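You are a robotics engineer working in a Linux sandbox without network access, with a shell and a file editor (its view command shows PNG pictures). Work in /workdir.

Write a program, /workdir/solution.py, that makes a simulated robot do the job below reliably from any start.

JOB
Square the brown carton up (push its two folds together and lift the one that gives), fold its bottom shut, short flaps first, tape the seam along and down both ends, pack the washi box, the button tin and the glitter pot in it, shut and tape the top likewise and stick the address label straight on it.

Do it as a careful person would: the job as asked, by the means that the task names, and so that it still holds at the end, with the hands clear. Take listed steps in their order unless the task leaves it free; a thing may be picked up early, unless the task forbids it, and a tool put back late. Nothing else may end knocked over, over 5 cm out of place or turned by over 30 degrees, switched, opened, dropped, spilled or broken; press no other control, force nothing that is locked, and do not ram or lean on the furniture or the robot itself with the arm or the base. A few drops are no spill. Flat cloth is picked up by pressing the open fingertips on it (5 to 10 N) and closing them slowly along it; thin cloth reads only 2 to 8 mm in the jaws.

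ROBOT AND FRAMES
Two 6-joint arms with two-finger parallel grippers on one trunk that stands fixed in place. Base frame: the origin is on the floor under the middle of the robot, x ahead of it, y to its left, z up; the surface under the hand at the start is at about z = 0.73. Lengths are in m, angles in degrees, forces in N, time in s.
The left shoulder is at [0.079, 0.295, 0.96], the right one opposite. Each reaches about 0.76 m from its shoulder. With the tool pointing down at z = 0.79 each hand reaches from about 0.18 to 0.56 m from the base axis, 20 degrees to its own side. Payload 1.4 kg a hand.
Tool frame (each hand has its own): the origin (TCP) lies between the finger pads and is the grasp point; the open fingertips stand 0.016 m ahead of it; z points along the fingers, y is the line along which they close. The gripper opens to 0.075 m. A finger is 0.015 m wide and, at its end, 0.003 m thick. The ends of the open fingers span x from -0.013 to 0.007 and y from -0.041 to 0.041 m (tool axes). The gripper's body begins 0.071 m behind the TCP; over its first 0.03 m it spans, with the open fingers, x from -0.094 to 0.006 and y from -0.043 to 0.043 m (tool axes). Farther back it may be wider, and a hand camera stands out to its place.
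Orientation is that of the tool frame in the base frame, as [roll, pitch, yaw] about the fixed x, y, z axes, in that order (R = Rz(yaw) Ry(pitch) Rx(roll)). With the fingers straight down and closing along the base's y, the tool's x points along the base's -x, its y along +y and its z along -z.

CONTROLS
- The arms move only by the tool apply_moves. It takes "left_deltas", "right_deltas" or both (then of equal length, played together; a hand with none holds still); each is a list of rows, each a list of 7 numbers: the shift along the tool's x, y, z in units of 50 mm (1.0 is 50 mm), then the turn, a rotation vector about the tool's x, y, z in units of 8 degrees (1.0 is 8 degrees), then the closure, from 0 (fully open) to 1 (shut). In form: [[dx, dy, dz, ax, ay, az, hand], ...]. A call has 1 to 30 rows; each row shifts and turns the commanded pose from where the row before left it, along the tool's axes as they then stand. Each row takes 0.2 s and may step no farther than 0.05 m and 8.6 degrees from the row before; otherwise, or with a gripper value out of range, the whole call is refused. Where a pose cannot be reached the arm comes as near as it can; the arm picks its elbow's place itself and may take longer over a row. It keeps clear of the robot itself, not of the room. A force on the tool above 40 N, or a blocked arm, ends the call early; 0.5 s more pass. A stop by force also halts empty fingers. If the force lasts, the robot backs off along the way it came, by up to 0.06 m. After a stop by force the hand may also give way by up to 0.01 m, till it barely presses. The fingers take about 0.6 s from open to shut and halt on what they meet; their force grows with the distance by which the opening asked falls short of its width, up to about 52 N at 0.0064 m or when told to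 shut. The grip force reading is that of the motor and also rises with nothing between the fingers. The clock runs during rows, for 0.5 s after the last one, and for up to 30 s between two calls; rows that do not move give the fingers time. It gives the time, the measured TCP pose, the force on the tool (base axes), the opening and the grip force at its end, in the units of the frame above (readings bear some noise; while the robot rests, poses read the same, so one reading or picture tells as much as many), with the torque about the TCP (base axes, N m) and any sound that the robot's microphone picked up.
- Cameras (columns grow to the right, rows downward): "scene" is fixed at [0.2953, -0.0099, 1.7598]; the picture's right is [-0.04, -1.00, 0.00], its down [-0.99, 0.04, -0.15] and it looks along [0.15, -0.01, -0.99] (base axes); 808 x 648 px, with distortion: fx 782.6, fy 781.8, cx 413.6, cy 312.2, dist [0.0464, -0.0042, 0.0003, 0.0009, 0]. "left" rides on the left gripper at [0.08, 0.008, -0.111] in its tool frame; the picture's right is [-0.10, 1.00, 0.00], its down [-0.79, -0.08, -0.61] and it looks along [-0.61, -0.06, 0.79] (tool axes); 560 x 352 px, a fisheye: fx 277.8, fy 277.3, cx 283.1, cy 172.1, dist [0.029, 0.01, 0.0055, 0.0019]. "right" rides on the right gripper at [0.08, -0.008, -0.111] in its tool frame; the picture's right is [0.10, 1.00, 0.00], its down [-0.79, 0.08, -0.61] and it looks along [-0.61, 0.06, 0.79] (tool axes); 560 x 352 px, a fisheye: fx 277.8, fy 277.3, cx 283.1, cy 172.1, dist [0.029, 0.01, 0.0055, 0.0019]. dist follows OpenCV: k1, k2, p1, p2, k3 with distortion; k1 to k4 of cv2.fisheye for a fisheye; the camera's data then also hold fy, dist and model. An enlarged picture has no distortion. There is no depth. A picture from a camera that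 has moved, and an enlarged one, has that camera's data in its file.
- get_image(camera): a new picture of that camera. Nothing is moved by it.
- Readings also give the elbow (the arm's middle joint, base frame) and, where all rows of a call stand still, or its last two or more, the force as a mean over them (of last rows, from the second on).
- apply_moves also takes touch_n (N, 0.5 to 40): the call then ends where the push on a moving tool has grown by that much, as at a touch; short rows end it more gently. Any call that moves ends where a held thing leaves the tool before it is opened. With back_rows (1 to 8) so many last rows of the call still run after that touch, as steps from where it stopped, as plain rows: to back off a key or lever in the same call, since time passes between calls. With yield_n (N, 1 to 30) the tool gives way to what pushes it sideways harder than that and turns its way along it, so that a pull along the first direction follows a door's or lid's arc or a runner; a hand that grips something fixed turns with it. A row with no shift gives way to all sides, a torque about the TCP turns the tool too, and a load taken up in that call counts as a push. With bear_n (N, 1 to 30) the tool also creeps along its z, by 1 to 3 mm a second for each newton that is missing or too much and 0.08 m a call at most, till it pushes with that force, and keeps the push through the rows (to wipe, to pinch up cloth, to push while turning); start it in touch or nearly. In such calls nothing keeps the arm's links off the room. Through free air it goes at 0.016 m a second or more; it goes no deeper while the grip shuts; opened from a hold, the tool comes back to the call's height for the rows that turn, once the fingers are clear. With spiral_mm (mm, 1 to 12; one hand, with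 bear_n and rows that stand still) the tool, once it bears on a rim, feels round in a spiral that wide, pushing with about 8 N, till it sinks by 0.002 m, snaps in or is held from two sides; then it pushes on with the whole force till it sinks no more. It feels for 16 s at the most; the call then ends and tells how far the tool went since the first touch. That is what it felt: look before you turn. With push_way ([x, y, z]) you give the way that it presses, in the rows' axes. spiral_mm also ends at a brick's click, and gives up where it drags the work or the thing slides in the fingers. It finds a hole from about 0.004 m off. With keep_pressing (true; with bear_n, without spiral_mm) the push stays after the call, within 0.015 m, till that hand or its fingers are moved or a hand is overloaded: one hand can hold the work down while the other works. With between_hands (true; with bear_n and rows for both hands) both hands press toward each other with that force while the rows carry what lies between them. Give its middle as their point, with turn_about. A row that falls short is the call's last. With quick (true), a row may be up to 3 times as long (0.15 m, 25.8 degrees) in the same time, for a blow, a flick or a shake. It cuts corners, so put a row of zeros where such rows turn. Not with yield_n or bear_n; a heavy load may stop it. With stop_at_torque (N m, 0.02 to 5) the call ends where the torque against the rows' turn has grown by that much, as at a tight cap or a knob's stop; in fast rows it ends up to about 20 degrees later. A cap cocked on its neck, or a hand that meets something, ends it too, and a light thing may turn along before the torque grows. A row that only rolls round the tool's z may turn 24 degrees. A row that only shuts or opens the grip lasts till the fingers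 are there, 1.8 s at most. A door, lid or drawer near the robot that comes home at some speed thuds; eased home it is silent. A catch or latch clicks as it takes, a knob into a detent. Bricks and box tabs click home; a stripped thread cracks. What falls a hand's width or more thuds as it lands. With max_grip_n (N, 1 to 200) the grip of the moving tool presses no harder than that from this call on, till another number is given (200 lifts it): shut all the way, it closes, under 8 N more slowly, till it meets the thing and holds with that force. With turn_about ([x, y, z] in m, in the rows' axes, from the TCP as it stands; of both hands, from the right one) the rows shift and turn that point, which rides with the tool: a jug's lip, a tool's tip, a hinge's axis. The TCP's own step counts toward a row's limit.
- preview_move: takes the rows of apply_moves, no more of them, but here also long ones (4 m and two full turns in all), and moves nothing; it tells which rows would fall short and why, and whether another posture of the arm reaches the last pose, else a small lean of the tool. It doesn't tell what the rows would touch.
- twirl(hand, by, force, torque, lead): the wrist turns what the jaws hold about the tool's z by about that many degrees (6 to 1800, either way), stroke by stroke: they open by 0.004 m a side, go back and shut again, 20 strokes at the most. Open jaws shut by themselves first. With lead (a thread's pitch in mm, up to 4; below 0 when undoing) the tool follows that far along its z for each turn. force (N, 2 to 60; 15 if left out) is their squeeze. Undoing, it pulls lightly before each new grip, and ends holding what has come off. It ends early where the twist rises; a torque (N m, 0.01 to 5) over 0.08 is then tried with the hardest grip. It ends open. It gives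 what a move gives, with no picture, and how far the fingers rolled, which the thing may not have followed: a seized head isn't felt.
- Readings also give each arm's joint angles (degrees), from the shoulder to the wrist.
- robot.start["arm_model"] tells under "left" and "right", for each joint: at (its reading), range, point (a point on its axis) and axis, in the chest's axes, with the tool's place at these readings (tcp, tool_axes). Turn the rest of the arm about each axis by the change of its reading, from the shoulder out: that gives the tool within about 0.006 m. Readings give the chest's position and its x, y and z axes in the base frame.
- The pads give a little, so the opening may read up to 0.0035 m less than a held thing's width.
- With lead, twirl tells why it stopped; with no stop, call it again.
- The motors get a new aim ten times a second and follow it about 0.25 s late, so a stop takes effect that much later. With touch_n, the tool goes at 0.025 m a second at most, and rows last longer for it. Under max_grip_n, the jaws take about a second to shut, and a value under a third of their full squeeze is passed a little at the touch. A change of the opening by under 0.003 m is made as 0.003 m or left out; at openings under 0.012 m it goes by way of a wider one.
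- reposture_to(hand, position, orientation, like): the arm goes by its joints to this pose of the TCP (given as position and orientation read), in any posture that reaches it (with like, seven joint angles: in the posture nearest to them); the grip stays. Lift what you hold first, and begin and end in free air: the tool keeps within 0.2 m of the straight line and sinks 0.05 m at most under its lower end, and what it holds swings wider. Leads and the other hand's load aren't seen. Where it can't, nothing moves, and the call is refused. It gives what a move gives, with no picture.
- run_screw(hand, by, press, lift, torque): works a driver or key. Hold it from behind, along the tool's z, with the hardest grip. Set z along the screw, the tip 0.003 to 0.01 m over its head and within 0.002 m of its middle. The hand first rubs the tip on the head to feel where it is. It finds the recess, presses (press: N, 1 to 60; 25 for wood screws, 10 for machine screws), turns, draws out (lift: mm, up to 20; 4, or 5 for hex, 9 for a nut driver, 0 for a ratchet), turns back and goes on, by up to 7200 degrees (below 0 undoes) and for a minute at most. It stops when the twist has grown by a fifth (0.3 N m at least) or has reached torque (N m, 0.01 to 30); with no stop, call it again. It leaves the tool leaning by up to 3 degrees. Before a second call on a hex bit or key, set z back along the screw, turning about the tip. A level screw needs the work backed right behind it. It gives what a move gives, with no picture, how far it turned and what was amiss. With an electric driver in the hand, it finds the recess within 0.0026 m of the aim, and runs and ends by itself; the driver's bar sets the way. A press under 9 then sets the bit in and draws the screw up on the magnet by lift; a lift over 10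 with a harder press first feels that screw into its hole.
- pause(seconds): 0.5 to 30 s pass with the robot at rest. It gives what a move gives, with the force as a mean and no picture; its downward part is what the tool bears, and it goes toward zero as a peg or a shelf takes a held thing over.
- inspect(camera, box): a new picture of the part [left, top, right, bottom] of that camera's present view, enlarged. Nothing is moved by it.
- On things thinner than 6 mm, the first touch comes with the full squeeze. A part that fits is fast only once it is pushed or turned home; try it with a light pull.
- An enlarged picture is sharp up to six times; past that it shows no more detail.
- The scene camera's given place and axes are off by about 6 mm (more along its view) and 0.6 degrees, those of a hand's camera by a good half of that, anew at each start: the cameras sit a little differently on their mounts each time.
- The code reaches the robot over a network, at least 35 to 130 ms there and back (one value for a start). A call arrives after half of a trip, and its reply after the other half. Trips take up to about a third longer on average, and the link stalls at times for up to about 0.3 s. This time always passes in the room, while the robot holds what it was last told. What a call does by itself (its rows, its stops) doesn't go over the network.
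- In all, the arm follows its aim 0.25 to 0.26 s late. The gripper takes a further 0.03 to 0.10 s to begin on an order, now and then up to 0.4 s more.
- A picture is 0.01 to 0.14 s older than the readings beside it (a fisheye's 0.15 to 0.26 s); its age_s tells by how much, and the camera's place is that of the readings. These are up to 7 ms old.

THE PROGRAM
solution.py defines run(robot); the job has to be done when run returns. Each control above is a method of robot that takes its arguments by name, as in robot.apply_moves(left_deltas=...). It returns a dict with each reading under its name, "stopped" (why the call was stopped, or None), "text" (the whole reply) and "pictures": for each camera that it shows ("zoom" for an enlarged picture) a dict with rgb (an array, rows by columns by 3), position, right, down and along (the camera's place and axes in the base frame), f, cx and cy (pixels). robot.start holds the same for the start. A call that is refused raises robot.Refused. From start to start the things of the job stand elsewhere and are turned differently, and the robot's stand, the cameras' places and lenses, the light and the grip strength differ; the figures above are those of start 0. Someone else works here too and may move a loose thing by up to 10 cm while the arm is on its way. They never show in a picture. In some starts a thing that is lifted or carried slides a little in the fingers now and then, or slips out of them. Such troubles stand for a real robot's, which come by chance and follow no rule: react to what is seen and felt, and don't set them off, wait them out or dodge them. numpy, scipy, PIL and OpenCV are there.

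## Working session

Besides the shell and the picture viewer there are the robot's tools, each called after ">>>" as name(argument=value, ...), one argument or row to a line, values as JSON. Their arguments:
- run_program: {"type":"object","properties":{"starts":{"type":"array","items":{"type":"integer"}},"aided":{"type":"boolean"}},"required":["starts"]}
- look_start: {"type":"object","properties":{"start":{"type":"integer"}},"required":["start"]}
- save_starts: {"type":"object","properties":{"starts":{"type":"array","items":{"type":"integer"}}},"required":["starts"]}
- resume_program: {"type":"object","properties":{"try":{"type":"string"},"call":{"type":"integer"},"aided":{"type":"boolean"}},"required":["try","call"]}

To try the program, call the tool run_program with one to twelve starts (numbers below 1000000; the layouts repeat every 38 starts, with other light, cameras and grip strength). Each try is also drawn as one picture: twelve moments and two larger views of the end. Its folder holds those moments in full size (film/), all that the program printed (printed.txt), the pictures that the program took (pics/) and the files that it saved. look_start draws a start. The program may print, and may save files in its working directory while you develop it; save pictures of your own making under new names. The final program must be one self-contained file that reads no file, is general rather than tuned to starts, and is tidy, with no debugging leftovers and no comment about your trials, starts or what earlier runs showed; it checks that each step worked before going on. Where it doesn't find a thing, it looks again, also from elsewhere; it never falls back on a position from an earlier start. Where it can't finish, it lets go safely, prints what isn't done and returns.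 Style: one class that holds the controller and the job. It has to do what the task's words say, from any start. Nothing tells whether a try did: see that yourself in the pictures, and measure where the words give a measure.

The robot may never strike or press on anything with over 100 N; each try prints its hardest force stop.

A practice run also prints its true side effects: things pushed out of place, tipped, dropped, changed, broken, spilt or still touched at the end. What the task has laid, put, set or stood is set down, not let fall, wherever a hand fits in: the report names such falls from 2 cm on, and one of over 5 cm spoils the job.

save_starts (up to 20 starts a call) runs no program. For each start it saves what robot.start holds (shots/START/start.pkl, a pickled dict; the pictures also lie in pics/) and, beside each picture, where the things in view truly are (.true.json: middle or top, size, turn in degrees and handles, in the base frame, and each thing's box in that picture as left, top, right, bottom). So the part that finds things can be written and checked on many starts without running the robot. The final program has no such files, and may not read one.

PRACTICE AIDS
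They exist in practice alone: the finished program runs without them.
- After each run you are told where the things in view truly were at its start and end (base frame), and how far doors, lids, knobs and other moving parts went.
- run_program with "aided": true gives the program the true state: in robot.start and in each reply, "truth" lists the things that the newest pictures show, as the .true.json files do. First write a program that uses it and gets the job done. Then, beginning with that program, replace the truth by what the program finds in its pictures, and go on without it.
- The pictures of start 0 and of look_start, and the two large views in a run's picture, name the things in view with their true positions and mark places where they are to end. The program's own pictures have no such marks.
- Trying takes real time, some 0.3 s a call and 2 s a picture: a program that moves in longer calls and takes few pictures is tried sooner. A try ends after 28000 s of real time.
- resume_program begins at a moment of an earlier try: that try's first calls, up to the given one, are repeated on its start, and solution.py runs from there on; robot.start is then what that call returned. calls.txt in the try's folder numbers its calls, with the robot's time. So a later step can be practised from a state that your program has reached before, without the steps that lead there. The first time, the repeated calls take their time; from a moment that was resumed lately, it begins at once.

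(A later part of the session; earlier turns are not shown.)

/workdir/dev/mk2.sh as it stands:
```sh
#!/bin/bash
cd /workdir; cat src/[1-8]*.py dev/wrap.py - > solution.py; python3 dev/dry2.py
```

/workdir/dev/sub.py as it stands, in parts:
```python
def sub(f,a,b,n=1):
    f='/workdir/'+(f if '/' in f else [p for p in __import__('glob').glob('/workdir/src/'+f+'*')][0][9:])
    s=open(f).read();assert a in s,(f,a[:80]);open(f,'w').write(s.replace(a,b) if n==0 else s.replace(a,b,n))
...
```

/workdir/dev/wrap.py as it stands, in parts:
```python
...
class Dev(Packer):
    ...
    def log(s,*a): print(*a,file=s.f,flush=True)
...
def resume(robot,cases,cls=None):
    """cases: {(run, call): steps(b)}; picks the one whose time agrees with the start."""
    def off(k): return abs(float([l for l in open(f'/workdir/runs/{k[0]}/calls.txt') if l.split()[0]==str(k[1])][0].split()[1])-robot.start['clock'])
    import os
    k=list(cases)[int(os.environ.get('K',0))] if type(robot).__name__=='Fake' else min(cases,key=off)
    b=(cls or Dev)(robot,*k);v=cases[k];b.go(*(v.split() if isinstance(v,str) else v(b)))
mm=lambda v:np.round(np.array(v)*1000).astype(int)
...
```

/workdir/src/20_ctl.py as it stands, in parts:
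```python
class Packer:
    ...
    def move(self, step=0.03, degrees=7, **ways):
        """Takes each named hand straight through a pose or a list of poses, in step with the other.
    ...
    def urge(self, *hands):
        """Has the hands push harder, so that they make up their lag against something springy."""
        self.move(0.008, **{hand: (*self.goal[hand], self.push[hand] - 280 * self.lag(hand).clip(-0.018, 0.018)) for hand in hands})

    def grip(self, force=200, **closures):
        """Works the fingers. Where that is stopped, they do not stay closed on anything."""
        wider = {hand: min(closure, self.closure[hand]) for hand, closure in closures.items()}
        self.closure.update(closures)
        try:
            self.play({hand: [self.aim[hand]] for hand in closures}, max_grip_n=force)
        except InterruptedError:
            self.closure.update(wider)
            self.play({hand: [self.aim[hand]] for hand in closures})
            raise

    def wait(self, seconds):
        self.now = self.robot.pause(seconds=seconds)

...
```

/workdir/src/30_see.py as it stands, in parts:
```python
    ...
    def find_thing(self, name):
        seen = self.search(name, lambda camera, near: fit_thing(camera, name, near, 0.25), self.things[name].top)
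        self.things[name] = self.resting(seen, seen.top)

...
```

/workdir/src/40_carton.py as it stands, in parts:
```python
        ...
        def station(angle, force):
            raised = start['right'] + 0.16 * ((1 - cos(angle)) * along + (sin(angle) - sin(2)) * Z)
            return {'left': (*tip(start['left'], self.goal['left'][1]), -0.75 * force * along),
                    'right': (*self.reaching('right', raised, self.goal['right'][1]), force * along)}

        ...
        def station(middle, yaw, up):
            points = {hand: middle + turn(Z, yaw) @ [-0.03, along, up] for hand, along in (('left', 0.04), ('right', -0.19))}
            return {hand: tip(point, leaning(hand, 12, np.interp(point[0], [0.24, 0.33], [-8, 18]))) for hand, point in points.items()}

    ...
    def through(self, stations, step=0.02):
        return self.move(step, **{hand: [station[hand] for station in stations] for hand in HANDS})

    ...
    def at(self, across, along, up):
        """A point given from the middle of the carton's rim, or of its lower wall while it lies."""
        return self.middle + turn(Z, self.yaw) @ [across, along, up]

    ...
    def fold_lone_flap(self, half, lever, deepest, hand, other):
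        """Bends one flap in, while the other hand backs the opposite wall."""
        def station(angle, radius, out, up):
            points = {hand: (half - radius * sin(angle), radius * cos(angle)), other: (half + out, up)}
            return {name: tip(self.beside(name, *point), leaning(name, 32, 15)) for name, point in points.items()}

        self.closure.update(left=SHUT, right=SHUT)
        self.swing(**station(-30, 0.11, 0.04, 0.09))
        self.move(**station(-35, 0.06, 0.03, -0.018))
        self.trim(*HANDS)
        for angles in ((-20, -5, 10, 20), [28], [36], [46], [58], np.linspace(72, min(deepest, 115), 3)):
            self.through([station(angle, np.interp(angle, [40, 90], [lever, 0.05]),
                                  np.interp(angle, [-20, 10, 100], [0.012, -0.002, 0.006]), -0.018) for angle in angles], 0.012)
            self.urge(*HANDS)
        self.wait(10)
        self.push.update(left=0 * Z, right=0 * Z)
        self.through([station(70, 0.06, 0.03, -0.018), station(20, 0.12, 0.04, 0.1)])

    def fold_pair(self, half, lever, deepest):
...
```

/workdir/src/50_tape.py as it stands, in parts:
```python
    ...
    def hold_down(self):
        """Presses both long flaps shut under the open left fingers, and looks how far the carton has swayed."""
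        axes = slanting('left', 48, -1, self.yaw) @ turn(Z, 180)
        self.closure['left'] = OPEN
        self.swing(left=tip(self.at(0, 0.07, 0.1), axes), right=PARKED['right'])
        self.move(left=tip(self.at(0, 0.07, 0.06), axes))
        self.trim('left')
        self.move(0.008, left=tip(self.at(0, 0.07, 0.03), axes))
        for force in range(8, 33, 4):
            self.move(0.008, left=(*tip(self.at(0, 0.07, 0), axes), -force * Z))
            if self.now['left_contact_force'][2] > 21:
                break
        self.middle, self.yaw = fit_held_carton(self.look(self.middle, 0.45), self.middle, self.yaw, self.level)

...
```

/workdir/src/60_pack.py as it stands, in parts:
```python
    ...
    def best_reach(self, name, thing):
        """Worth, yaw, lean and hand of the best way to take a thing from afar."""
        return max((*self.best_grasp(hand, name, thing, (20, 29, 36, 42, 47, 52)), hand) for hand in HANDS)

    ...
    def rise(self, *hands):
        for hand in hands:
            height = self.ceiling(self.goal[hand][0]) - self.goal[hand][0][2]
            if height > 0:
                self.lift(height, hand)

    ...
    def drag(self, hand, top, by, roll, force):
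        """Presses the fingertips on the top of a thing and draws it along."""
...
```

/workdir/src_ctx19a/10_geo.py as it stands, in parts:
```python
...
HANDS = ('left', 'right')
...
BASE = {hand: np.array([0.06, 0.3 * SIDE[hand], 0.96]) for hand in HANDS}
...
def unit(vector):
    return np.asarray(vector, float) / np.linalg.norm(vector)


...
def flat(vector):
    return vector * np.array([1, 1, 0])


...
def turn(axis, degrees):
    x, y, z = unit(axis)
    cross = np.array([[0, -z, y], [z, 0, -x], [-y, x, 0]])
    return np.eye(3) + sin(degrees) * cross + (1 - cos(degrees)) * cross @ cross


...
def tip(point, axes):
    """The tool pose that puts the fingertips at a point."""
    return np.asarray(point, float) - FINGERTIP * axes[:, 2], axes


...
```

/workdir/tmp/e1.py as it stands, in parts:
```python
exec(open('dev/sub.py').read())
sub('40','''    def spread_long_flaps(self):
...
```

```bash
cd /workdir && cat src/15_vis.py; sed -n 1,150p src/16_fit.py
```

```text
def project(camera, points):
    way = np.asarray(points, float) - camera['position']
    x, y, z = (way @ camera[axis] for axis in ('right', 'down', 'along'))
    k, z = camera.get('dist'), np.maximum(z, 0.01)
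    if camera.get('model') == 'fisheye':
        radius = np.hypot(x, y) + 1e-9
        angle = np.arctan2(radius, z)
        scale = angle * np.polyval([*k[::-1], 1], angle**2) / radius
    else:
        square = (x * x + y * y) / z**2
        scale = (1 if k is None else 1 + k[0] * square + k[1] * square**2) / z
    return np.stack([camera['cx'] + camera['f'] * scale * x, camera['cy'] + camera.get('fy', camera['f']) * scale * y], axis=-1)


def sample(camera, image, points):
    """The values of an image where a grid of points shows in it, NaN outside of it."""
    pixels = project(camera, points).astype(np.float32)
    return cv2.remap(image, pixels[..., 0], pixels[..., 1], cv2.INTER_LINEAR, borderValue=(np.nan,) * 3)


def grid(xs, ys, z):
    return np.stack(np.broadcast_arrays(xs[:, None], ys[None], z), axis=-1)


def tints(rgb):
    """For each pixel, the logarithms of red over green, of green over blue, and of green."""
    red, green, blue = cv2.split(np.log(cv2.GaussianBlur(rgb.astype(np.float32), (0, 0), 0.8) + 4))
    return cv2.merge([red - green, green - blue, green])


def table_tint(camera):
    seen = sample(camera, tints(camera['rgb']), grid(np.arange(0.37, 0.72, 0.005), np.arange(-0.7, 0.42, 0.005), TABLE))
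    seen = seen[seen[..., 2] > np.nanpercentile(seen[..., 2], 90) - 0.6]
    tint = np.median(seen, axis=0)
    for _ in range(8):
        tint = np.median(seen[np.linalg.norm(seen[:, :2] - tint[:2], axis=1) < 0.08], axis=0)
    return tint


def steps(profile, width):
    """For each place of a profile, the mean of the values after it less that of the ones before."""
    return ndimage.correlate1d(profile, np.repeat([-1, 1], width) / width, mode='nearest')


def wood_end(camera, edge):
    """How far to the left a picture shows the table."""
    ys = np.arange(0.2, 0.7, 0.004)
    seen = sample(camera, camera['tints'], grid(np.arange(edge, edge + 0.4, 0.004), ys, TABLE))
    wood = (abs(seen[..., 0] + seen[..., 1]) < 0.09) & (seen[..., 2] > -0.5)
    return ys[wood.sum(axis=0) > 10].max(initial=0)


def find_room(camera, left_view):
    """The table's front edge, and the wall and the standing leaflet as blocks."""
    xs, ys = np.arange(0.1, 1.0, 0.004), np.arange(-0.5, 0.7, 0.004)
    seen = sample(camera, camera['tints'], grid(xs, ys, TABLE))
    warmth, light = seen[..., 0] + seen[..., 1], seen[..., 2]
    rise = np.nan_to_num(steps(light.T, 3).T.clip(-0.2, 0.2) * (ndimage.shift(warmth, (-3, 0), order=0) > -0.1))
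    edge = xs[np.argmax(rise[:, ys < 0.4].sum(axis=1) * (xs > 0.16) * (xs < 0.42))]
    wall = max(0.41, wood_end(camera, edge), wood_end(left_view, edge) - 0.025)
    white = (warmth < -0.15) & (light > -0.45) & (abs(xs - edge - 0.475) < 0.155)[:, None] & (ys < wall - 0.25)
    parts, _ = ndimage.label(ndimage.binary_opening(white, np.ones((3, 3))))
    rows, columns = np.nonzero(parts == np.argmax(np.bincount(parts.ravel())[1:]) + 1)
    hull = cv2.approxPolyDP(cv2.convexHull(np.float32([xs[rows], ys[columns]]).T.copy()), 0.008, True)[:, 0]
    left, right = max(zip(hull, np.roll(hull, -1, axis=0)), key=lambda ends: ends[0][1] - ends[1][1])
    yaw = np.degrees(np.arctan2(right[0] - left[0], left[1] - right[1]))
    leaflet = Block(np.r_[left, TABLE + 0.28] + turn(Z, yaw) @ [0.12, -0.21, 0], yaw, (0.22, 0.42, 0.28))
    return edge, Block(np.array([0.5, wall + 0.06, 1.5]), 0, (1.5, 0.2, 1)), leaflet


CORNERS = np.array([(x, y, z) for x in (1, -1) for y in (1, -1) for z in (1, -1)])
CIRCLE = np.array([(cos(angle), sin(angle), 0) for angle in range(0, 360, 20)])


def cuboid(top, yaw, size):
    return top + ((CORNERS - Z) * size / 2) @ turn(Z, yaw).T


def cylinder(top, radius, height):
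    return np.vstack([top + radius * CIRCLE, top + radius * CIRCLE - height * Z])


def panels(eye, centre, axes, shear, upper=(0, 0, 0, 0), lower=0):
    """The carton's walls and flaps in the order in which they cover each other, seen from a point above.

    upper gives the angles of the left, right, near and far flap at one end, lower that of all at the other."""
    across, end = np.array([sin(shear), -cos(shear), 0]), np.array([cos(shear), sin(shear), 0])
    out, half = np.array([end, -end, -X, X]), np.array([0.08 * across, 0.08 * across, 0.11 * Y, 0.11 * Y])
    middle = half[::-1] * [[1], [-1], [-1], [1]] + CARD / 2 * out
    boards = [(middle, half, np.tile(WALL / 2 * Z, (4, 1)), CARD / 2 * out)]
    for up, fold in ((Z, np.c_[list(upper)]), (-Z, lower)):
        reach = FLAP / 2 * (cos(fold) * up - sin(fold) * out)
        boards.append((middle + np.outer([0.046, 0.046, 0.049, 0.049], up) + reach, 0.98 * half, reach,
                       CARD / 2 * (cos(fold) * out + sin(fold) * up)))
    boards = np.vstack(np.swapaxes(boards, 1, 2)) @ axes.T
    boards = boards[np.argsort(boards[:, 0] @ ((eye - centre) * [1, 1, 5]))]
    return centre + boards[:, :1] + CORNERS @ boards[:, 1:]


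def shrunk(camera, factor):
    return dict(camera, tints=cv2.resize(camera['tints'], None, fx=1 / factor, fy=1 / factor, interpolation=cv2.INTER_AREA),
                f=camera['f'] / factor, fy=camera.get('fy', camera['f']) / factor,
                cx=(camera['cx'] + 0.5) / factor - 0.5, cy=(camera['cy'] + 0.5) / factor - 0.5)


def render(camera, parts):
    """An image that shows convex parts, each given by its corners, as their numbers from 1 on."""
    image = np.zeros(camera['tints'].shape[:2], np.uint8)
    pixels = np.int32(16 * project(camera, np.vstack(parts)))
    for number, corners in enumerate(np.split(pixels, np.cumsum([len(part) for part in parts[:-1]], dtype=int)), 1):
        cv2.fillConvexPoly(image, cv2.convexHull(corners), number, shift=4)
    return image


def above(values, level, width):
    """1 where values lie well above a level, -1 where they lie well below it."""
    return np.clip((values - level) / width, -1, 1)


def climb(score, starts, strides):
    """The values of the highest score, sought from the best of some starts."""
    simplex = max(starts, key=score) + np.vstack([np.zeros(len(strides)), np.diag(strides)])
    return optimize.minimize(lambda trial: -score(trial), simplex[0], method='Nelder-Mead',
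                             options={'initial_simplex': simplex, 'maxfev': 20 * len(strides)}).x


def card_scorer(camera, factor, masked, model):
    """A function that tells how well a model of panels agrees with a picture in colour, shading and edges.

    The colour counts neither in deep shadow nor on the masked parts of the room, which are as brown as card."""
    def edges(axis):
        slope = np.diff(cv2.GaussianBlur(light, (0, 0), 0.7), axis=axis)
        return 6 / factor * (cv2.GaussianBlur(np.tanh(abs(slope) / 0.06), (0, 0), 1) - 0.2)

    def score(values):
        parts = model(*values)
        image, normals = render(camera, parts), (parts[:, 0] - parts[:, 1]) / CARD
        upward = normals[:, 2] * np.sign((normals * (camera['position'] - parts[:, 0])).sum(axis=1))
        shading = cv2.LUT(image, np.resize(np.float32([0, *above(upward, 0.3, 0.3)]), 256))
        return (np.vdot(gain, image > 0) + 0.3 * np.vdot(bright, shading)
                + np.vdot(across, image[:, 1:] != image[:, :-1]) + np.vdot(down, image[1:] != image[:-1]))

    camera = shrunk(camera, factor)
    red, yellow, light = cv2.split(camera['tints'])
    gain = above(red + yellow, np.interp(light, [-1.2, -0.5], [0.03, 0.09]), 0.05) * np.clip(light + 1.9, 0, 1)
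    counts = (render(camera, masked) == 0) & (red + yellow < 0.4)
    gain = np.where(ndimage.binary_fill_holes(cv2.blur(gain * counts, (3, 3)) > 0), np.maximum(gain, 0), gain)
    gain = np.where(counts, gain, np.minimum(gain, 0.15)).astype(np.float32)
    bright, down, across = counts * above(light, -0.55, 0.2), edges(0), edges(1)
    return score


def fit_tube(camera, masked, near):
    """Score, middle of the lower long wall, yaw, shear and flap angles of the carton where it lies on its side."""
    def model(x, y, yaw, shear):
        shear = np.clip(shear, 2, 105)
        return panels(camera['position'], np.array([x, y, TABLE + CARD + 0.08 * sin(shear)]), turn(Z, yaw) @ turn(Y, -90), shear)

    rough, fine = (card_scorer(camera, factor, masked, model) for factor in (4, 2))
    starts = [climb(rough, [(*(near + shift)[:2], yaw, shear) for shift in (0, *0.09 * CIRCLE[::2]) for yaw in (-25, 0, 25)],
                    (0.02, 0.02, 8, 16)) for shear in (2, 45, 90)]
    x, y, yaw, shear = values = climb(fine, starts, (0.005, 0.005, 2, 4))
    shear = np.clip(shear, 2, 105)
    return fine(values), np.array([x, y, TABLE]) + 0.08 * cos(shear) * turn(Z, yaw) @ Y, yaw, shear, np.zeros(4)


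def fit_carton(camera, masked, level, near):
    """Score, rim, yaw, shear and flap angles of the carton where it stands."""
    def shear(yaw, ends):
        return 90 + np.clip(ends - yaw, -35, 35) * (level == UPENDED)

    def model(x, y, yaw, ends, *flaps):
        return panels(camera['position'], np.array([x, y, level - WALL / 2]), turn(Z, yaw), shear(yaw, ends), flaps, 90 * (level == UPRIGHT))

    def fine(values):
        """Adds to the score how far the flaps' free edges lie where the flutes of the card show."""
        boards = model(*values)
        ends = (boards[:, [0, 4]] + boards[:, [1, 5]]) / 2
        ends = ends[(ends[:, 0, 2] > level - 0.02) & (np.linalg.norm(boards[:, 0] - boards[:, 2], axis=1) < WALL - 0.005)]
        return shapes(values) + 90 * np.nansum(sample(camera, flutes, np.linspace(ends[:, 0], ends[:, 1], 20)[1:-1]))

    def placed(flaps):
        x, y, yaw = climb(lambda v: rough([*v, v[2], *flaps]), [(*(near[:2] + shift), 0) for shift in (0, *0.08 * CIRCLE[::3, :2])],
                          (0.025, 0.025, 20))
        best = max((moved(rough, [(x, y, yaw + sector + by, yaw + sector + by) for by in (-15, 0, 15)], flaps, 0.008)
                    for sector in (0, 45, 90, 135)), key=rough)
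        return moved(shapes, [best[:4]], flaps, 0.003)

    def moved(score, starts, flaps, stride):
        return np.r_[climb(lambda v: score([*v, *flaps]), starts, stride * np.array([1, 1, 700, 700])), flaps]

    rough, shapes = (card_scorer(camera, factor, masked, model) for factor in (4, 2))
    flutes = cv2.GaussianBlur(np.tanh(cv2.cornerMinEigenVal(camera['tints'][..., 2].copy(), 5) / 0.015), (0, 0), 2.5)
    values = max(map(placed, ((0, 0, 0, 0), (68, 68, -2, -2), (88, 88, 52, 52), (90, 90, 90, 90))), key=fine)
    for flap in range(7, 3, -1):
        angles = range(-30, 20 if values[4:6].max() < 20 else 91, 2) if flap > 5 else range(82 if values[6:].max() > 35 else -6, 91, 4)
        other = max((np.r_[values[:flap], angle, values[flap + 1:]] for angle in angles), key=fine)
        if fine(other) > fine(values) + 5 * abs(other - values).sum():
            values = other
    leaning_over = np.r_[-FLAP * sin(1) * turn(Z, values[2])[:2, 0], 0, 0, 0, 0, 1, -1] * (values[6:].max() < 20)
    values = max((values + by * leaning_over for by in range(-8, 9, 2)), key=lambda other: fine(other) - 5 * abs(other[6] - other[7]))
    x, y, yaw, ends, *_ = values = moved(fine, [values[:4]], values[4:], 0.002)
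    flaps = values[[4, 5, 6, 7] if abs(wrap(yaw)) < 90 else [5, 4, 7, 6]]
    return shapes(values), np.array([x, y, level + 0.004 * (flaps[2:].min() > 30)]), wrap(yaw, 180), shear(yaw, ends), flaps


def fit_held_carton(camera, middle, yaw, level):
    """Rim and yaw of the shut carton under a hand, which may have shifted it a little."""
    def model(x, y, yaw):
        return panels(camera['position'], np.array([x, y, level - WALL / 2]), turn(Z, yaw), 90, (90,) * 4, 90 * (level == UPRIGHT))

    starts = [(*(middle + turn(Z, yaw) @ [sway, 0, 0])[:2], yaw) for sway in np.arange(-0.02, 0.025, 0.004)]
    x, y, yaw = climb(card_scorer(camera, 2, [cuboid(middle, yaw, (0, 0, 0))], model), starts, (0.002, 0.002, 1))
    return np.array([x, y, middle[2]]), yaw


def carton_block(middle, yaw, shear, flaps):
    if middle[2] > LYING:
```

```bash
cd /workdir && cat > tmp/e2.py <<'E'
exec(open('dev/sub.py').read())
sub('20','''    def grip(self, force=200, **closures):''','''    def bear_down(self, force, *hands):
        """Has the hands push down harder, step by step, till each is felt to bear with this force."""
        for _ in range(6):
            self.move(0.008, **{hand: (*self.goal[hand], self.push[hand] - 4 * Z)
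                                for hand in hands if self.now[hand + '_contact_force'][2] < force})

    def grip(self, force=200, **closures):''')
sub('50','''        for force in range(8, 33, 4):
            self.move(0.008, left=(*tip(self.at(0, 0.07, 0), axes), -force * Z))
            if self.now['left_contact_force'][2] > 21:
                break
''','''        self.move(0.008, left=(*tip(self.at(0, 0.07, 0), axes), -8 * Z))
        self.bear_down(21, 'left')
''')
sub('40','''            self.urge(*HANDS)
        self.wait(10)''','''            self.urge(*HANDS)
        if deepest < 100:
            self.bear_down(17, hand)
        self.wait(10)''')
sub('40','''        self.urge(*HANDS)
        self.wait(10)
        self.through([station(angle) for''','''        self.urge(*HANDS)
        if deepest < 100:
            self.bear_down(17, *HANDS)
        self.wait(10)
        self.through([station(angle) for''')
E
python3 tmp/e2.py; cat src/60_pack.py; dev/sm 136_start175 "^ (trouble|thing|packed|draw|carton T)" 120 | tail -62
```

```text
    # The goods

    def others(self, name=None):
        return [block for other, block in self.things.items() if other != name]

    def grasp(self, thing, yaw, lean):
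        """The pose that takes a thing by its sides, the camera toward yaw + 180 and lowered by the lean."""
        length, width, height = thing.size
        offset = [0.45 * (width - length) - 0.005 * (lean > 50), 0, FINGERTIP * cos(lean) - 0.011 - 0.2 * height]
        return thing.top + turn(Z, yaw) @ offset, leaning('left', 0, lean, yaw)

    def best_grasp(self, hand, name, thing, leans):
        """Worth, yaw and lean of the best way to take a thing. The worth is below zero where there is none."""
        def worth(yaw, lean):
            position, axes = self.grasp(thing, yaw, lean)
            reach = min(margin(hand, position + up * Z, axes) for up in (0, 0.07)) - 2
            return reach if reach < -8 else min(1.5 * reach, 1000 * clearance(position, axes, blocks) - 5, 20) * (1 - abs(lean) / 150)

        blocks = self.others(name)
        yaws = range(-180, 180, 6) if thing.size[0] == thing.size[1] else (thing.yaw, thing.yaw + 180)
        return max((worth(yaw, lean), yaw, lean) for yaw in yaws for lean in leans)

    def best_reach(self, name, thing):
        """Worth, yaw, lean and hand of the best way to take a thing from afar."""
        return max((*self.best_grasp(hand, name, thing, (20, 29, 36, 42, 47, 52)), hand) for hand in HANDS)

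    def take(self, hand, name, yaw, lean):
        """Lifts a thing a little. False where it turns out to lie elsewhere."""
        thing = self.things[name]
        position, axes = self.grasp(thing, yaw, lean)
        self.closure[hand] = OPEN
        hover = np.interp(lean, [42, 52], [0.065, 0.048])
        self.travel(hand, position + hover * Z, axes)
        self.trim(hand)
        seen = fit_thing(self.glance(hand), name, thing.top, 0.12)
        if not seen:
            raise InterruptedError(f'the {name} is not where it was')
        if np.linalg.norm(seen.top - thing.top) > 0.025 or abs(wrap(seen.yaw - thing.yaw, 180)) > 12:
            self.things[name] = seen
            return False
        self.move(0.012, **{hand: [(position + seen.top - thing.top + up * Z, axes) for up in (0.045, 0)]})
        self.grip(12, **{hand: SHUT})
        self.taken_from[hand] = self.goal[hand]
        self.shift(0.015, **{hand: 0.07 * Z})
        if min(abs(self.now[hand + '_opening'] - width) for width in GOODS[name]) > 0.007:
            raise InterruptedError(f'the fingers missed the {name}')
        return True

    def travel(self, hand, position, axes):
        """Goes to a pose by way of a height that clears the open carton."""
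        self.rise(hand)
        self.swing(**{hand: (np.r_[position[:2], self.ceiling(position)], axes)})
        if self.ceiling(position) > position[2]:
            self.move(**{hand: (position, axes)})

    def rise(self, *hands):
        for hand in hands:
            height = self.ceiling(self.goal[hand][0]) - self.goal[hand][0][2]
            if height > 0:
                self.lift(height, hand)

    def ceiling(self, position):
        near = distance(np.r_[position[:2], TABLE], self.things['carton'])
        return max(position[2], np.interp(near, [0.1, 0.2], [self.things['carton'].top[2] + 0.07, 0.9]), 0.9)

    def set_down(self, hand, pose):
        """Lowers a held thing from a little above a pose, lets go of it and draws the hand up."""
        self.move(0.015, **{hand: (pose[0] + 0.02 * Z, pose[1])})
        self.trim(hand)
        self.move(0.006, **{hand: (pose[0] - 0.002 * Z, pose[1])})
        self.grip(**{hand: max(1 - (self.now[hand + '_opening'] + 0.013) / SPAN, OPEN)})
        del self.taken_from[hand]
        self.shift(0.015, **{hand: 0.055 * Z})

    def free_spot(self, hand, name, lean):
        """Where a hand at this lean can put a thing so that the right hand can take it for the carton."""
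        best = -6, None, None
        for x in self.place[0] + np.arange(-0.05, 0.11, 0.035):
            for y in np.arange(-0.145, -0.04, 0.02):
                for yaw in range(-120, 121, 30):
                    spot = Block(np.array([x, y, TABLE + GOODS[name][2]]), yaw, GOODS[name])
                    position, axes = self.grasp(spot, yaw, lean)
                    worth = min(1.5 * margin(hand, position + 0.07 * Z, axes) - 3, 1.5 * margin(hand, position, axes) - 3,
                                1000 * clearance(position, axes, self.others(name)) - 5, 25,
                                1000 * min(distance(spot.top, block) for block in self.others(name)) - 500 * spot.size[0] - 15)
                    if worth > best[0]:
                        worth = min(worth, self.best_grasp('right', name, spot, [SLOTS[name][2]])[0])
                        best = max(best, (worth, spot, yaw), key=lambda choice: choice[0])
        return best[1:]

    def bring_near(self, hand, name, yaw, lean):
        """Moves a thing to where the right hand reaches it with the fingers down."""
        spot, turned = self.free_spot(hand, name, lean)
        if spot is None:
            raise RuntimeError(f'there is no room for the {name} beside the carton')
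        if self.take(hand, name, yaw, lean):
            position, axes = self.grasp(spot, turned, lean)
            self.travel(hand, position + 0.06 * Z, axes)
            self.set_down(hand, (position, axes))
            self.things[name] = spot

    def drag(self, hand, top, by, roll, force):
        """Presses the fingertips on the top of a thing and draws it along."""
        position, axes = pressing(hand, top, roll)
        self.closure[hand] = SHUT
        self.travel(hand, position + 0.03 * Z, axes)
        self.trim(hand)
        self.move(0.008, **{hand: [(position, axes)] + [(*pressing(hand, top + part * by, roll), -force * Z) for part in (0, 0.33, 0.67, 1)]})
        self.move(**{hand: (*pressing(hand, top + by + 0.05 * Z, roll), 0 * Z)})

    def finger_way(self, hand, roll, start, end):
        """Poses in which the shut fingers come up to a point on a thing's side and push it to another."""
        way, poses = unit(end - start), []
        for point in np.linspace(start - 0.015 * way, end, 4):
            axes = pressing(hand, point - 0.025 * way, roll)[1]
            overhang = PUSH_DEPTH * max(way @ axes[:, 2] / axes[2, 2], 0)
            poses.append(tip(point - (0.007 + overhang) * way, axes))
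        return poses

    def pushes(self, name, thing):
        """The pushes that a hand can give a thing, each as hand and poses, with the thing as it would lie afterwards."""
        def room(push):
            hand, poses = push
            return min(min(clearance(*pose, blocks, SHUT), margin(hand, *pose) / 200, (pose[1][:, 0] @ way[:, 0] + 0.45) / 20,
                           -0.02 * pose[1][2, 2]) for pose in poses)

        (length, width, _), blocks, mat = thing.size, self.others(name), feeder_parts(*self.label)[0]
        straight = product(range(0, 360, 90 if length > width else 30), [0], (0.035, 0.06))
        turning = product((90, 270) if length > width else (), (0.03, -0.03), [0.045])
        for heading, aside, far in (*straight, *turning):
            way = turn(Z, thing.yaw + heading)
            side = thing.top + way @ [-(width if heading % 180 else length) / 2, aside, -PUSH_DEPTH]
            moved = self.resting(thing._replace(yaw=thing.yaw - 1300 * aside), thing.top + (far - 0.75 * abs(aside)) * way[:, 0])
            spine = moved.top + np.outer([-0.5, 0, 0.5], (length - width) * turn(Z, moved.yaw) @ X)
            if (min(distance(spine, block).min() for block in blocks) > width / 2 + 0.012 and moved.top[0] > self.edge + 0.09
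                    and distance(flat(moved.top), mat) >= min(distance(flat(thing.top), mat), length / 2)):
                push = max(((hand, self.finger_way(hand, roll, side, side + far * way[:, 0])) for hand in HANDS for roll in (-90, 0, 90)), key=room)
                if room(push) > 0:
                    yield push, moved

    def plan_push(self, name):
        """The first of a few pushes that bring a thing to where a hand can take it, or None."""
        plans = [(0, self.things[name], None)]
        for _ in range(4):
            plans = sorted(((self.best_reach(name, moved)[0], moved, first or push) for _, thing, first in plans
                            for push, moved in self.pushes(name, thing)), key=lambda plan: -plan[0])[:4] or plans
            if plans[0][0] > 8:
                break
        return plans[0][2]

    def draw_near(self, name, hand, poses):
        """Pushes a thing that no hand can take a stretch nearer."""
        self.closure[hand] = SHUT
        self.travel(hand, poses[0][0] + 0.04 * Z, poses[0][1])
        self.trim(hand)
        self.move(0.008, **{hand: poses + poses[-2:-1]})
        self.rise(hand)
        self.find_thing(name)

    def put_in(self, name, yaw):
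        """Takes a thing with the right hand and sets it on the carton's floor."""
        across, along, lean = SLOTS[name]

        def over(across, along, up):
            spot = Block(self.at(across, along, 0) * [1, 1, 0] + (FLOOR + GOODS[name][2] + up) * Z, 0, GOODS[name])
            return self.grasp(spot, self.yaw - 90, lean)

        # The hand barely fits: its body passes the flaps' tips first, and then, after a step aside, its camera.
        entry, low = (across / 2, along + (-0.02 if lean else 0.02)), 0.087 - GOODS[name][2]
        if not self.take('right', name, yaw, lean):
            return False
        self.travel('right', *over(*entry, 0.19))
        self.trim('right')
        self.move(0.02, right=over(*entry, low))
        self.move(0.012, right=over(across, along, low))
        self.set_down('right', over(across, along, 0))
        self.move(0.02, right=[over(*entry, 0.08), over(*entry, 0.19)])
        return True

    def is_packed(self, name):
        """Looks for a thing round where it last was, and where it is not there, in the carton and from other sides."""
        def outside(thing):
            return distance(thing.top, self.things['carton']) > 0

        self.find_carton()
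        seen = fit_thing(self.look(self.things[name].top, 0.7), name, self.things[name].top, 0.25)
        if seen and outside(seen):
            self.things[name] = self.resting(seen, seen.top)
            return False
        camera = self.peek('right', self.at(0, 0, -WALL), self.at(0, -0.03, 0.27))
        seen = fit_thing(camera, name, np.r_[self.middle[:2], FLOOR + GOODS[name][2]], HALF_LENGTH, True)
        if seen and not outside(seen):
            return True
        self.find_thing(name)
        return not outside(self.things[name])

    def advance(self, name):
        """Takes a thing one step toward the carton. True where that step has put it in."""
        thing = self.things[name]
        worth, yaw, _ = self.best_grasp('right', name, thing, [SLOTS[name][2]])
        if worth > 3:
            return self.put_in(name, yaw)
        worth, yaw, lean, hand = self.best_reach(name, thing)
        if worth < 1 and (push := self.plan_push(name)):
            self.draw_near(name, *push)
        elif worth > -8:
            self.bring_near(hand, name, yaw, lean)
        else:
            raise RuntimeError(f'the {name} is out of reach')
        return False

    def pack(self, name):
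        for _ in range(16):
            try:
                self.find_carton()
                if not self.advance(name):
                    self.rise(*HANDS)
                    continue
            except InterruptedError:
                self.recover()
            if self.is_packed(name):
                del self.things[name]
                return
        raise RuntimeError(f'the {name} is not in the carton')
 thing washi scene [745 177] 0.93 err [1 6 0] 
 thing button scene [694 94] 0.76 err [1 4 0] 
 thing glitte scene [649 173] 0.61 err [1 6 0] 
 carton T [447 -337] 1 90 [2 0 -4 4] err [-2 1] -0.2
 thing washi scene [745 178] 0.94 err [0 6 0] 1 
 thing button scene [694 95] 0.75 err [0 5 0] 
 thing glitte scene [650 174] 0.62 err [1 6 0] 
 carton T [447 -337] 1 90 [2 0 -4 4] err [-2 1] 0.0
 thing glitte fishe [656 161] 0.8 err [7 -7 0] 
 carton T [448 -337] 1 90 [2 0 -6 4] err [-1 1] -0.0
 thing glitte fishe [415 -131] 0.54 err [-2 1 0] 
 carton T [447 -337] 1 90 [2 0 -4 4] err [-2 1] -0.0
 thing glitte fishe [417 -132] 0.57 err [0 0 0] 
 carton T [453 -338] 1 90 [2 0 2 0] err [0 1] -0.0
 thing glitte scene [482 -339] 0.5 err [0 2 -3] 
 thing glitte fishe [476 -345] 0.87 err [-6 -4 5] 
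 packed glitter pot True
 thing washi scene [745 178] 0.94 err [0 6 0] 
 thing button scene [695 95] 0.75 err [1 5 0] 
 carton T [453 -337] 1 90 [2 0 2 0] err [-1 1] 0.0
 thing button fishe [703 81] 0.85 err [9 -9 0] 
 carton T [453 -337] 1 90 [2 0 2 0] err [0 1] -0.1
 thing button fishe [424 -128] 0.91 err [3 1 0] 
 carton T [453 -337] 1 90 [2 0 2 0] err [0 1] -0.1
 thing button fishe [424 -129] 0.91 err [3 0 0] 
 carton T [449 -338] -1 90 [2 0 2 0] err [0 1] 0.5
 thing button scene None 0.3 err None 2
 thing button fishe [420 -278] 0.46 err [-11 -2 -2] 2
 packed button tin True
 thing washi scene [746 177] 0.94 err [1 5 0] 
 carton T [449 -338] -1 90 [2 0 2 0] err [0 1] 0.5
 draw near washi box left [746 177 764] -63
 thing washi scene [737 148] 0.91 err [2 5 0] 
 drawn [737 148 764] -51
 carton T [449 -339] 0 90 [0 0 2 0] err [0 0] 0.6
 draw near washi box left [737 148 764] -51
 thing washi scene [723 132] 0.9 err [1 5 0] 
 drawn [723 132 764] -43
 carton T [449 -339] 0 90 [0 0 2 0] err [0 0] 0.8
 draw near washi box left [723 132 764] -43
 thing washi scene [748 149] 0.93 err [1 5 0] 
 drawn [748 149 764] -61
 carton T [449 -339] 0 90 [0 0 2 0] err [0 0] 0.6
 draw near washi box left [748 149 764] -61
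 thing washi scene [739 121] 0.91 err [0 5 0] -1 
 drawn [739 121 764] -49
 carton T [449 -338] -1 90 [2 0 2 0] err [0 1] 0.4
 draw near washi box left [739 121 764] -49
 thing washi scene [734 99] 0.88 err [1 4 0] 
 drawn [734 99 764] -28
 carton T [448 -339] 0 90 [0 0 2 0] err [0 0] 0.6
 draw near washi box left [734 99 764] -28
 thing washi scene [730 73] 0.9 err [1 4 0] 
 drawn [730 73 764] -16
 carton T [449 -339] -1 90 [0 0 2 0] err [0 0] 0.4
 draw near washi box left [730 73 764] -16
 thing washi scene [726 48] 0.85 err [-1 5 2] 5
 drawn [726 48 758] -13
 carton T [449 -338] -1 90 [2 0 2 0] err [0 1] 0.4
```

```bash
cd /workdir; ls runs | grep "^13[3-5]"; for r in runs/134* runs/135*; do echo $r; dev/sm ${r#runs/} "^ (trouble|thing washi|packed|draw)" 100 | tail -14; done; ls dev | tr '\n' ' '
```

```text
133_start184
133_start189
134_start189
135_start184
135_start185
135_start186
135_start188
135_start190
135_start191
135_start192
135_start193
runs/134_start189
runs/135_start184
 thing washi scene [523 320] 0.83 err [-1 1 0] 1 
runs/135_start185
 thing washi scene [665 281] 0.89 err [-8 3 0] 
runs/135_start186
 thing washi scene [613 150] 0.9 err [-2 1 0] -1 
runs/135_start188
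 thing washi scene [336 213] 0.94 err [-4 2 0] 
runs/135_start190
 thing washi scene [383 158] 0.83 err [-3 -3 0] 
runs/135_start191
 thing washi scene [513 160] 0.94 err [7 5 0] 
runs/135_start192
 thing washi scene [449 93] 0.92 err [-1 1 0] 
runs/135_start193
 thing washi scene [683 235] 0.91 err [2 0 0] 1 
aik.py bc.py bf.py bg.py bt.py cam.py caps.py catchstat.py dragplot.py drops dry.py dry2.py ds.py edges.json final.sh fl foldstat.py foldstats.py geo.py keep.sh kin.py labplan.py lay.py layplot.py lg lg2 lib0.py lib1.py mk.sh mk2.sh mont.py peeks.py reach.py roll.py shortstat.py sm sq.py sqstat.py sub.py turnstat.py wrap.py wrap_ctx9.py sed: can't read runs/134_start189/log.txt: No such file or directory
```

```bash
cd /workdir && grep -l "drag:" runs/*/log.txt | tr '\n' ' '; echo; grep -n -A22 "def draw_near" src_ctx16/60_pack.py src_ctx17/60_pack.py | cut -d- -f3- | head -50
```

```text
runs/089_start7/log.txt runs/090_start0/log.txt runs/090_start15/log.txt runs/090_start9/log.txt runs/097_start65/log.txt runs/097_start66/log.txt runs/097_start73/log.txt runs/105_start80/log.txt runs/106_start143/log.txt runs/131_start172/log.txt runs/131_start182/log.txt 
src_ctx16/60_pack.py:151:    def draw_near(self, name, hand, poses):
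        """Pushes a thing that no hand can take a stretch nearer."""
        self.closure[hand] = SHUT
        self.travel(hand, poses[0][0] + 0.04 * Z, poses[0][1])
        self.trim(hand)
        self.move(0.008, **{hand: poses + poses[-2:-1]})
        self.rise(hand)
        self.find_thing(name)

    def put_in(self, name, yaw):
        """Takes a thing with the right hand and sets it on the carton's floor."""
        across, along, lean = SLOTS[name]

        def over(across, along, up):
            spot = Block(self.at(across, along, 0) * [1, 1, 0] + (FLOOR + GOODS[name][2] + up) * Z, 0, GOODS[name])
            return self.grasp(spot, self.yaw - 90, lean)

        entry = 0.8 * along - 0.007
        if not self.take('right', name, yaw, lean):
            return False
        self.travel('right', *over(0, entry, 0.19))
        self.trim('right')
        self.move(0.02, right=[over(0, entry, 0.08), over(across, along, 0.065)])

src_ctx17/60_pack.py:151:    def draw_near(self, name, hand, poses):
        """Pushes a thing that no hand can take a stretch nearer."""
        self.closure[hand] = SHUT
        self.travel(hand, poses[0][0] + 0.04 * Z, poses[0][1])
        self.trim(hand)
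        self.move(0.008, **{hand: poses + poses[-2:-1]})
        self.rise(hand)
        self.find_thing(name)

    def put_in(self, name, yaw):
        """Takes a thing with the right hand and sets it on the carton's floor."""
        across, along, lean = SLOTS[name]

        def over(across, along, up):
            spot = Block(self.at(across, along, 0) * [1, 1, 0] + (FLOOR + GOODS[name][2] + up) * Z, 0, GOODS[name])
            return self.grasp(spot, self.yaw - 90, lean)

        entry = 0.8 * along - 0.007
        if not self.take('right', name, yaw, lean):
            return False
        self.travel('right', *over(0, entry, 0.19))
        self.trim('right')
        self.move(0.02, right=[over(0, entry, 0.08), over(across, along, 0.065)])
```

```bash
cd /workdir && for r in 097_start65 097_start66 097_start73 105_start80; do echo == $r; grep -B3 -A6 "drag:" runs/$r/log.txt | grep -E "thing|drawn|draw near|drag:mo|gun " | sed 's/\[ */[/g; s/  */ /g' | cut -c1-110 | head -14; done
```

```text
== 097_start65
 draw near washi box
305 612 drag:mo l [705 278 741] e [-12 -2 -17] [-1 2 0] F [-11 0 2] o 0 m 11 
306 614 drag:mo l [714 278 802] e [-3 -3 -6] [-1 1 0] F [10 -1 -1] o 0 m 25 
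 thing washi scene [729 140] 0.91 err [0 1 -6] 
 draw near washi box
314 633 drag:mo l [683 273 743] e [-9 -2 -15] [-1 2 0] F [2 -1 1] o 0 m 14 
315 634 drag:mo l [691 273 802] e [-1 -2 -6] [0 1 0] F [9 0 0] o 0 m 29 
 thing washi scene [729 139] 0.91 err [-1 0 -6] 1 
 draw near washi box
323 653 drag:mo l [682 272 741] e [-10 -3 -17] [-1 2 0] F [-7 1 1] o 0 m 14 
324 655 drag:mo l [691 271 802] e [-1 -3 -6] [-1 1 0] F [9 0 0] o 0 m 28 
 thing washi scene [729 139] 0.91 err [-1 -1 -6] 1 
 draw near washi box
332 674 drag:mo l [684 272 742] e [-9 -3 -16] [-1 2 0] F [-10 0 2] o 0 m 13 
== 097_start66
494 910 drag:mo l [664 -9 756] e [11 8 -2] [1 -3 2] F [-4 5 9] o 0 m 10 
495 911 drag:mo l [652 -14 798] e [-1 3 -10] [0 1 0] F [7 -5 -2] o 0 m 25 
 thing washi scene [660 -7] 0.89 err [-2 -5 -5] -1 5
504 932 drag:mo r [647 -11 770] e [26 6 12] [3 -6 -1] F [2 0 12] o 0 m 12 
505 934 drag:mo r [622 -21 804] e [1 -3 -4] [0 0 -1] F [8 3 -2] o 0 m 26 
 thing washi scene [630 -22] 0.87 err [-3 -5 -4] -2 4
== 097_start73
 draw near washi box
324 650 drag:mo l [733 132 760] e [8 16 2] [2 -2 3] F [1 2 12] o 0 m 9 
325 651 drag:mo l [722 118 798] e [-3 2 -10] [0 1 0] F [9 -3 -1] o 0 m 23 
 thing washi scene [730 138] 0.89 err [0 3 0] -2 
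 draw near washi box
333 669 drag:mo l [641 63 738] e [-12 4 -20] [0 3 0] F [-7 3 1] o 0 m 24 
334 670 drag:mo l [657 57 806] e [5 -2 -2] [-1 -1 0] F [8 -3 -1] o 0 m 19 
 thing washi scene [746 114] 0.91 err [0 2 0] 
 draw near washi box
342 689 drag:mo l [580 41 740] e [151 83 -18] [-4 -5 16] F [6 -3 -3] o 0 m 22 
343 694 drag:mo l [418 -35 745] e [-11 7 -13] [1 2 -1] F [4 -5 -2] o 0 m 34 
344 696 drag:mo l [431 -43 807] e [3 -1 -1] [-1 -1 0] F [0 -1 -2] o 0 m 33 
 thing washi scene None 0.0 err None 75
== 105_start80
 gun flat [680 -572] 76 err [27 2 0] 1 0
896 1507 drag:mo r [533 -465 785] e [97 6 1] [0 -7 4] F [6 1 19] o 0 m 40 
897 1509 drag:mo r [465 -471 785] e [29 0 1] [1 -6 0] F [5 -1 17] o 0 m 50 
898 1511 drag:mo r [444 -472 831] e [8 -1 -3] [0 -2 -1] F [2 0 -2] o 0 m 41 
 gun flat [451 -608] 85 err [7 -8 0] 3 0
```

```bash
cd /workdir && cat dev/dragplot.py | cut -c1-260; sed -n 120,150p dev/wrap.py | cut -c1-330
```

```text
exec(open('/workdir/dev/lay.py').read())
import sys
from multiprocessing import Pool
def px(p): return (int(250-(p[1]-0.12)*500),int(420-(p[0]-0.05)*500))
def box(im,b,c):
    P=[px(b.top+turn(Z,b.yaw)@[i*b.size[0]/2,j*b.size[1]/2,0]) for i,j in((1,1),(1,-1),(-1,-1),(-1,1))];cv2.polylines(im,[np.array(P)],True,c,1)
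def one(a):
    s,d=a;im=np.full((430,500,3),255,np.uint8)
    p=Packer.__new__(Packer);p.things=dict(d['things']);p.place=d['place'];p.yaw=15;p.edge=d['edge'];p.label=d['label'];p.drag=lambda *a:print(s,a[0],a[3]);p.rise=p.find_thing=lambda *a:0
    p.things['carton']=Block(np.array([p.place[0],-0.34,.907]),0,(.177,.237,.1))
    for b in p.things.values(): box(im,b,(0,0,0))
    box(im,feeder_parts(*p.label)[0],(150,150,150));cv2.circle(im,px(BASE['left']),int(.48*500),(0,160,0));cv2.circle(im,px(BASE['right']),int(.48*500),(0,160,0));cv2.line(im,px([p.edge,1]),px([p.edge,-1]),(0,0,0))
    o=f"{s:2d} "
    for n in GOODS:
        t=p.things[n];(w,y,l),h=max((p.best_grasp(h,n,t,range(20,45,6)),h) for h in HANDS)
        for _ in range(9):
            if w>0: break
            h,Q=p.plan_nudge(n);v=flat(Q[-1][0]-Q[0][0]);p.things[n]=p.resting(t,t.top+v-.018*unit(v));o+=h[0].upper()+str(round(joints(h,*Q[0])[0][5]/90));cv2.arrowedLine(im,px(t.top),px(p.things[n].top),(0,0,255));t=p.things[n];box(im,t,(255,0,0));(w,y,l),h=
        o+=f"{h[0]}{w:.0f} "
        if w>0 and p.free_spot(h,n,l)[0] is None: o+='NOSPOT'
        del p.things[n]
    cv2.putText(im,o,(5,420),0,.6,(0,0,0));return im
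L=[int(a) for a in sys.argv[1:]]
I=Pool(2).map(one,[a for a in layouts() if a[0] in L]);I+=[I[0]*0]*(-len(I)%3)
cv2.imwrite('/workdir/tmp/m.png',np.vstack([np.hstack(I[i:i+3]) for i in range(0,len(I),3)]))
    def find_thing(s,n):
        if s.fake():
            if not hasattr(s,'place'): t=s.truth[n];s.things[n]=Block(np.r_[t['centre'][:2],MAT+GOODS[n][2]],t['yaw'],GOODS[n])
        else: Packer.find_thing(s,n)
    def is_packed(s,n):
        r=Packer.is_packed(s,n) or s.fake();s.log('      packed',n,r);return r
    def draw_near(s,name,*a):
        s.log('      draw near',name,a[0],mm(s.things[name].top),round(s.things[name].yaw));Packer.draw_near(s,name,*a);s.log('      drawn',mm(s.things[name].top),round(s.things[name].yaw))
        if s.fake(): print('draw',name);print(mm(s.things[name].top))
    def plan_label(s,*a):
        r=Packer.plan_label(s,*a);t=(r[0][0],*map(int,r[0][1:]),mm(r[1])[:2],np.round(r[2]));s.log('      label plan',*t)
        if s.fake(): print('label',*t)
        return r
    def recover(s): s.log('      recover');Packer.recover(s)
    def go(s,*steps):
        try:
            for k in steps: getattr(s,k)() if isinstance(k,str) else k()
            s.park()
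        except (RuntimeError,InterruptedError) as e: print('STOP',str(e)[:100]);s.recover()
        except Exception as e:
            import traceback;s.log(traceback.format_exc());print('CRASH',repr(e)[:150],traceback.extract_tb(e.__traceback__)[-1][1:3])
    def onward(s,first):
        A='prepare open_carton close_bottom turn_carton_over pack_goods close_top stick_label put_gun_back'.split();return A[A.index(first):]
def resume(robot,cases,cls=None):
    """cases: {(run, call): steps(b)}; picks the one whose time agrees with the start."""
    def off(k): return abs(float([l for l in open(f'/workdir/runs/{k[0]}/calls.txt') if l.split()[0]==str(k[1])][0].split()[1])-robot.start['clock'])
    import os
    k=list(cases)[int(os.environ.get('K',0))] if type(robot).__name__=='Fake' else min(cases,key=off)
    b=(cls or Dev)(robot,*k);v=cases[k];b.go(*(v.split() if isinstance(v,str) else v(b)))
mm=lambda v:np.round(np.array(v)*1000).astype(int)
Q=0;COVER=[];ME=[]
```

```bash
cd /workdir && grep -n -B6 -m1 "draw near" runs/136_start175/log.txt | cut -c1-100; cat > tmp/t1.py <<'E'
def dr(b,force):
    def f():
        n='washi box';t=b.things[n];toward=unit(flat(BASE['left']-t.top));ax=turn(Z,t.yaw)@X
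        spot=t.top+0.027*np.sign(ax@toward)*ax
        b.log('      draw near',mm(t.top),round(t.yaw),b.best_reach(n,t))
        b.drag('left',spot,0.08*toward,0,force);b.rise('left');b.find_thing(n);t=b.things[n]
        b.log('      drawn',mm(t.top),round(t.yaw),b.best_reach(n,t))
    return f
def run(robot): resume(robot,{('136_start175',432):lambda b:['find_carton',dr(b,5),dr(b,5),'find_goods']})
E
dev/mk2.sh < tmp/t1.py
```

```text
667-428 inspect scene [0, 68, 628, 602]
668-      label [569  75] 120 0.66 err [-1  4  0] -0.0
669-429 inspect scene [0, 0, 558, 475]
670-      thing washi  scene [746 177] 0.94 err [1 5 0]  
671-430 inspect scene [272, 101, 808, 556]
672-      carton T [ 449 -338] -1 90 [2 0 2 0] err [0 1] 0.5
673:      draw near washi box left [746 177 764] -63
dry ok 15 calls 29 s
```

```bash
cd /workdir && sed -i 's/432)/430)/' tmp/t1.py && dev/mk2.sh < tmp/t1.py
```

```text
dry ok 14 calls 25 s
```

>>> resume_program(
  try="136_start175",
  call=430,
  aided=true,
)

```text
start 175: the program ran to its end; ended at 845 s after 19 calls; force stops 0; side effects: none; picture: runs/137_start175/film.png
truly, at the start (base frame, m): brown carton middle [0.484, -0.195, 0.732], turned -90.0 degrees; washi box middle [0.744, 0.171, 0.75], turned 117.0 degrees; brown carton inside top [0.441, -0.195, 0.813], turned -90.0 degrees; button tin middle [0.693, 0.09, 0.752], turned 130.0 degrees; glitter pot middle [0.648, 0.167, 0.761], turned 120.0 degrees; address label middle [0.57, 0.07, 0.811], turned 120.0 degrees; label feeder middle [0.547, 0.057, 0.773], turned 120.0 degrees; brown carton left bottom flap middle [0.399, -0.165, 0.738], turned to 0.0 degrees (shut 90.0, open 0.0); brown carton front bottom flap middle [0.395, -0.195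, 0.732], turned to 0.0 degrees (shut 90.0, open 0.0); brown carton left wall middle [0.484, -0.165, 0.738], turned to 2.0 degrees (shut 90.0, open 0.0); brown carton back bottom flap middle [0.395, -0.355, 0.741], turned to 0.0 degrees (shut 90.0, open 0.0); card mat middle [0.632, 0.106, 0.733], turned 120.0 degrees; brown carton back wall middle [0.484, -0.355, 0.741], turned to 178.0 degrees (shut 90.0, open 0.0); brown carton left top flap middle [0.568, -0.165, 0.738], turned to 0.0 degrees (shut 90.0, open 0.0); brown carton front top flap middle [0.572, -0.195, 0.732], turned to 0.0 degrees (shut 90.0, open 0.0); brown carton back top flap middle [0.572, -0.355, 0.741], turned to 0.0 degrees (shut 90.0, open 0.0)
truly, at the end (base frame, m): brown carton middle [0.531, -0.34, 0.78], turned -91.0 degrees; washi box middle [0.647, 0.2, 0.75], turned 138.0 degrees; brown carton inside top [0.448, -0.339, 0.74], turned -91.0 degrees; button tin middle [0.431, -0.276, 0.756], turned -173.0 degrees; glitter pot middle [0.49, -0.34, 0.758], turned -72.0 degrees; address label middle [0.57, 0.071, 0.811], turned 120.0 degrees
truly, parts that move: brown carton left bottom flap turns from 90 (shut) to 0 (open) degrees: 0 at the start, 0 to 160.3 on the way, 89.8 at the end; brown carton front bottom flap turns from 90 (shut) to 0 (open) degrees: 0 at the start, -3.1 to 90.4 on the way, 88.1 at the end; brown carton left wall turns from 90 (shut) to 0 (open) degrees: 2 at the start, 2 to 135 on the way, 88.1 at the end; brown carton back bottom flap turns from 90 (shut) to 0 (open) degrees: 0 at the start, -13.4 to 90.4 on the way, 90.1 at the end; brown carton back wall turns from 90 (shut) to 0 (open) degrees: 178 at the start, 45 to 178 on the way, 91.9 at the end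; brown carton left top flap turns from 90 (shut) to 0 (open) degrees: 0 at the start, 0 to 3.2 on the way, 0.1 at the end; brown carton front top flap turns from 90 (shut) to 0 (open) degrees: 0 at the start, -1.4 to 1.4 on the way, 0.6 at the end; brown carton back top flap turns from 90 (shut) to 0 (open) degrees: 0 at the start, -0.7 to 2.1 on the way, -0 at the end
```

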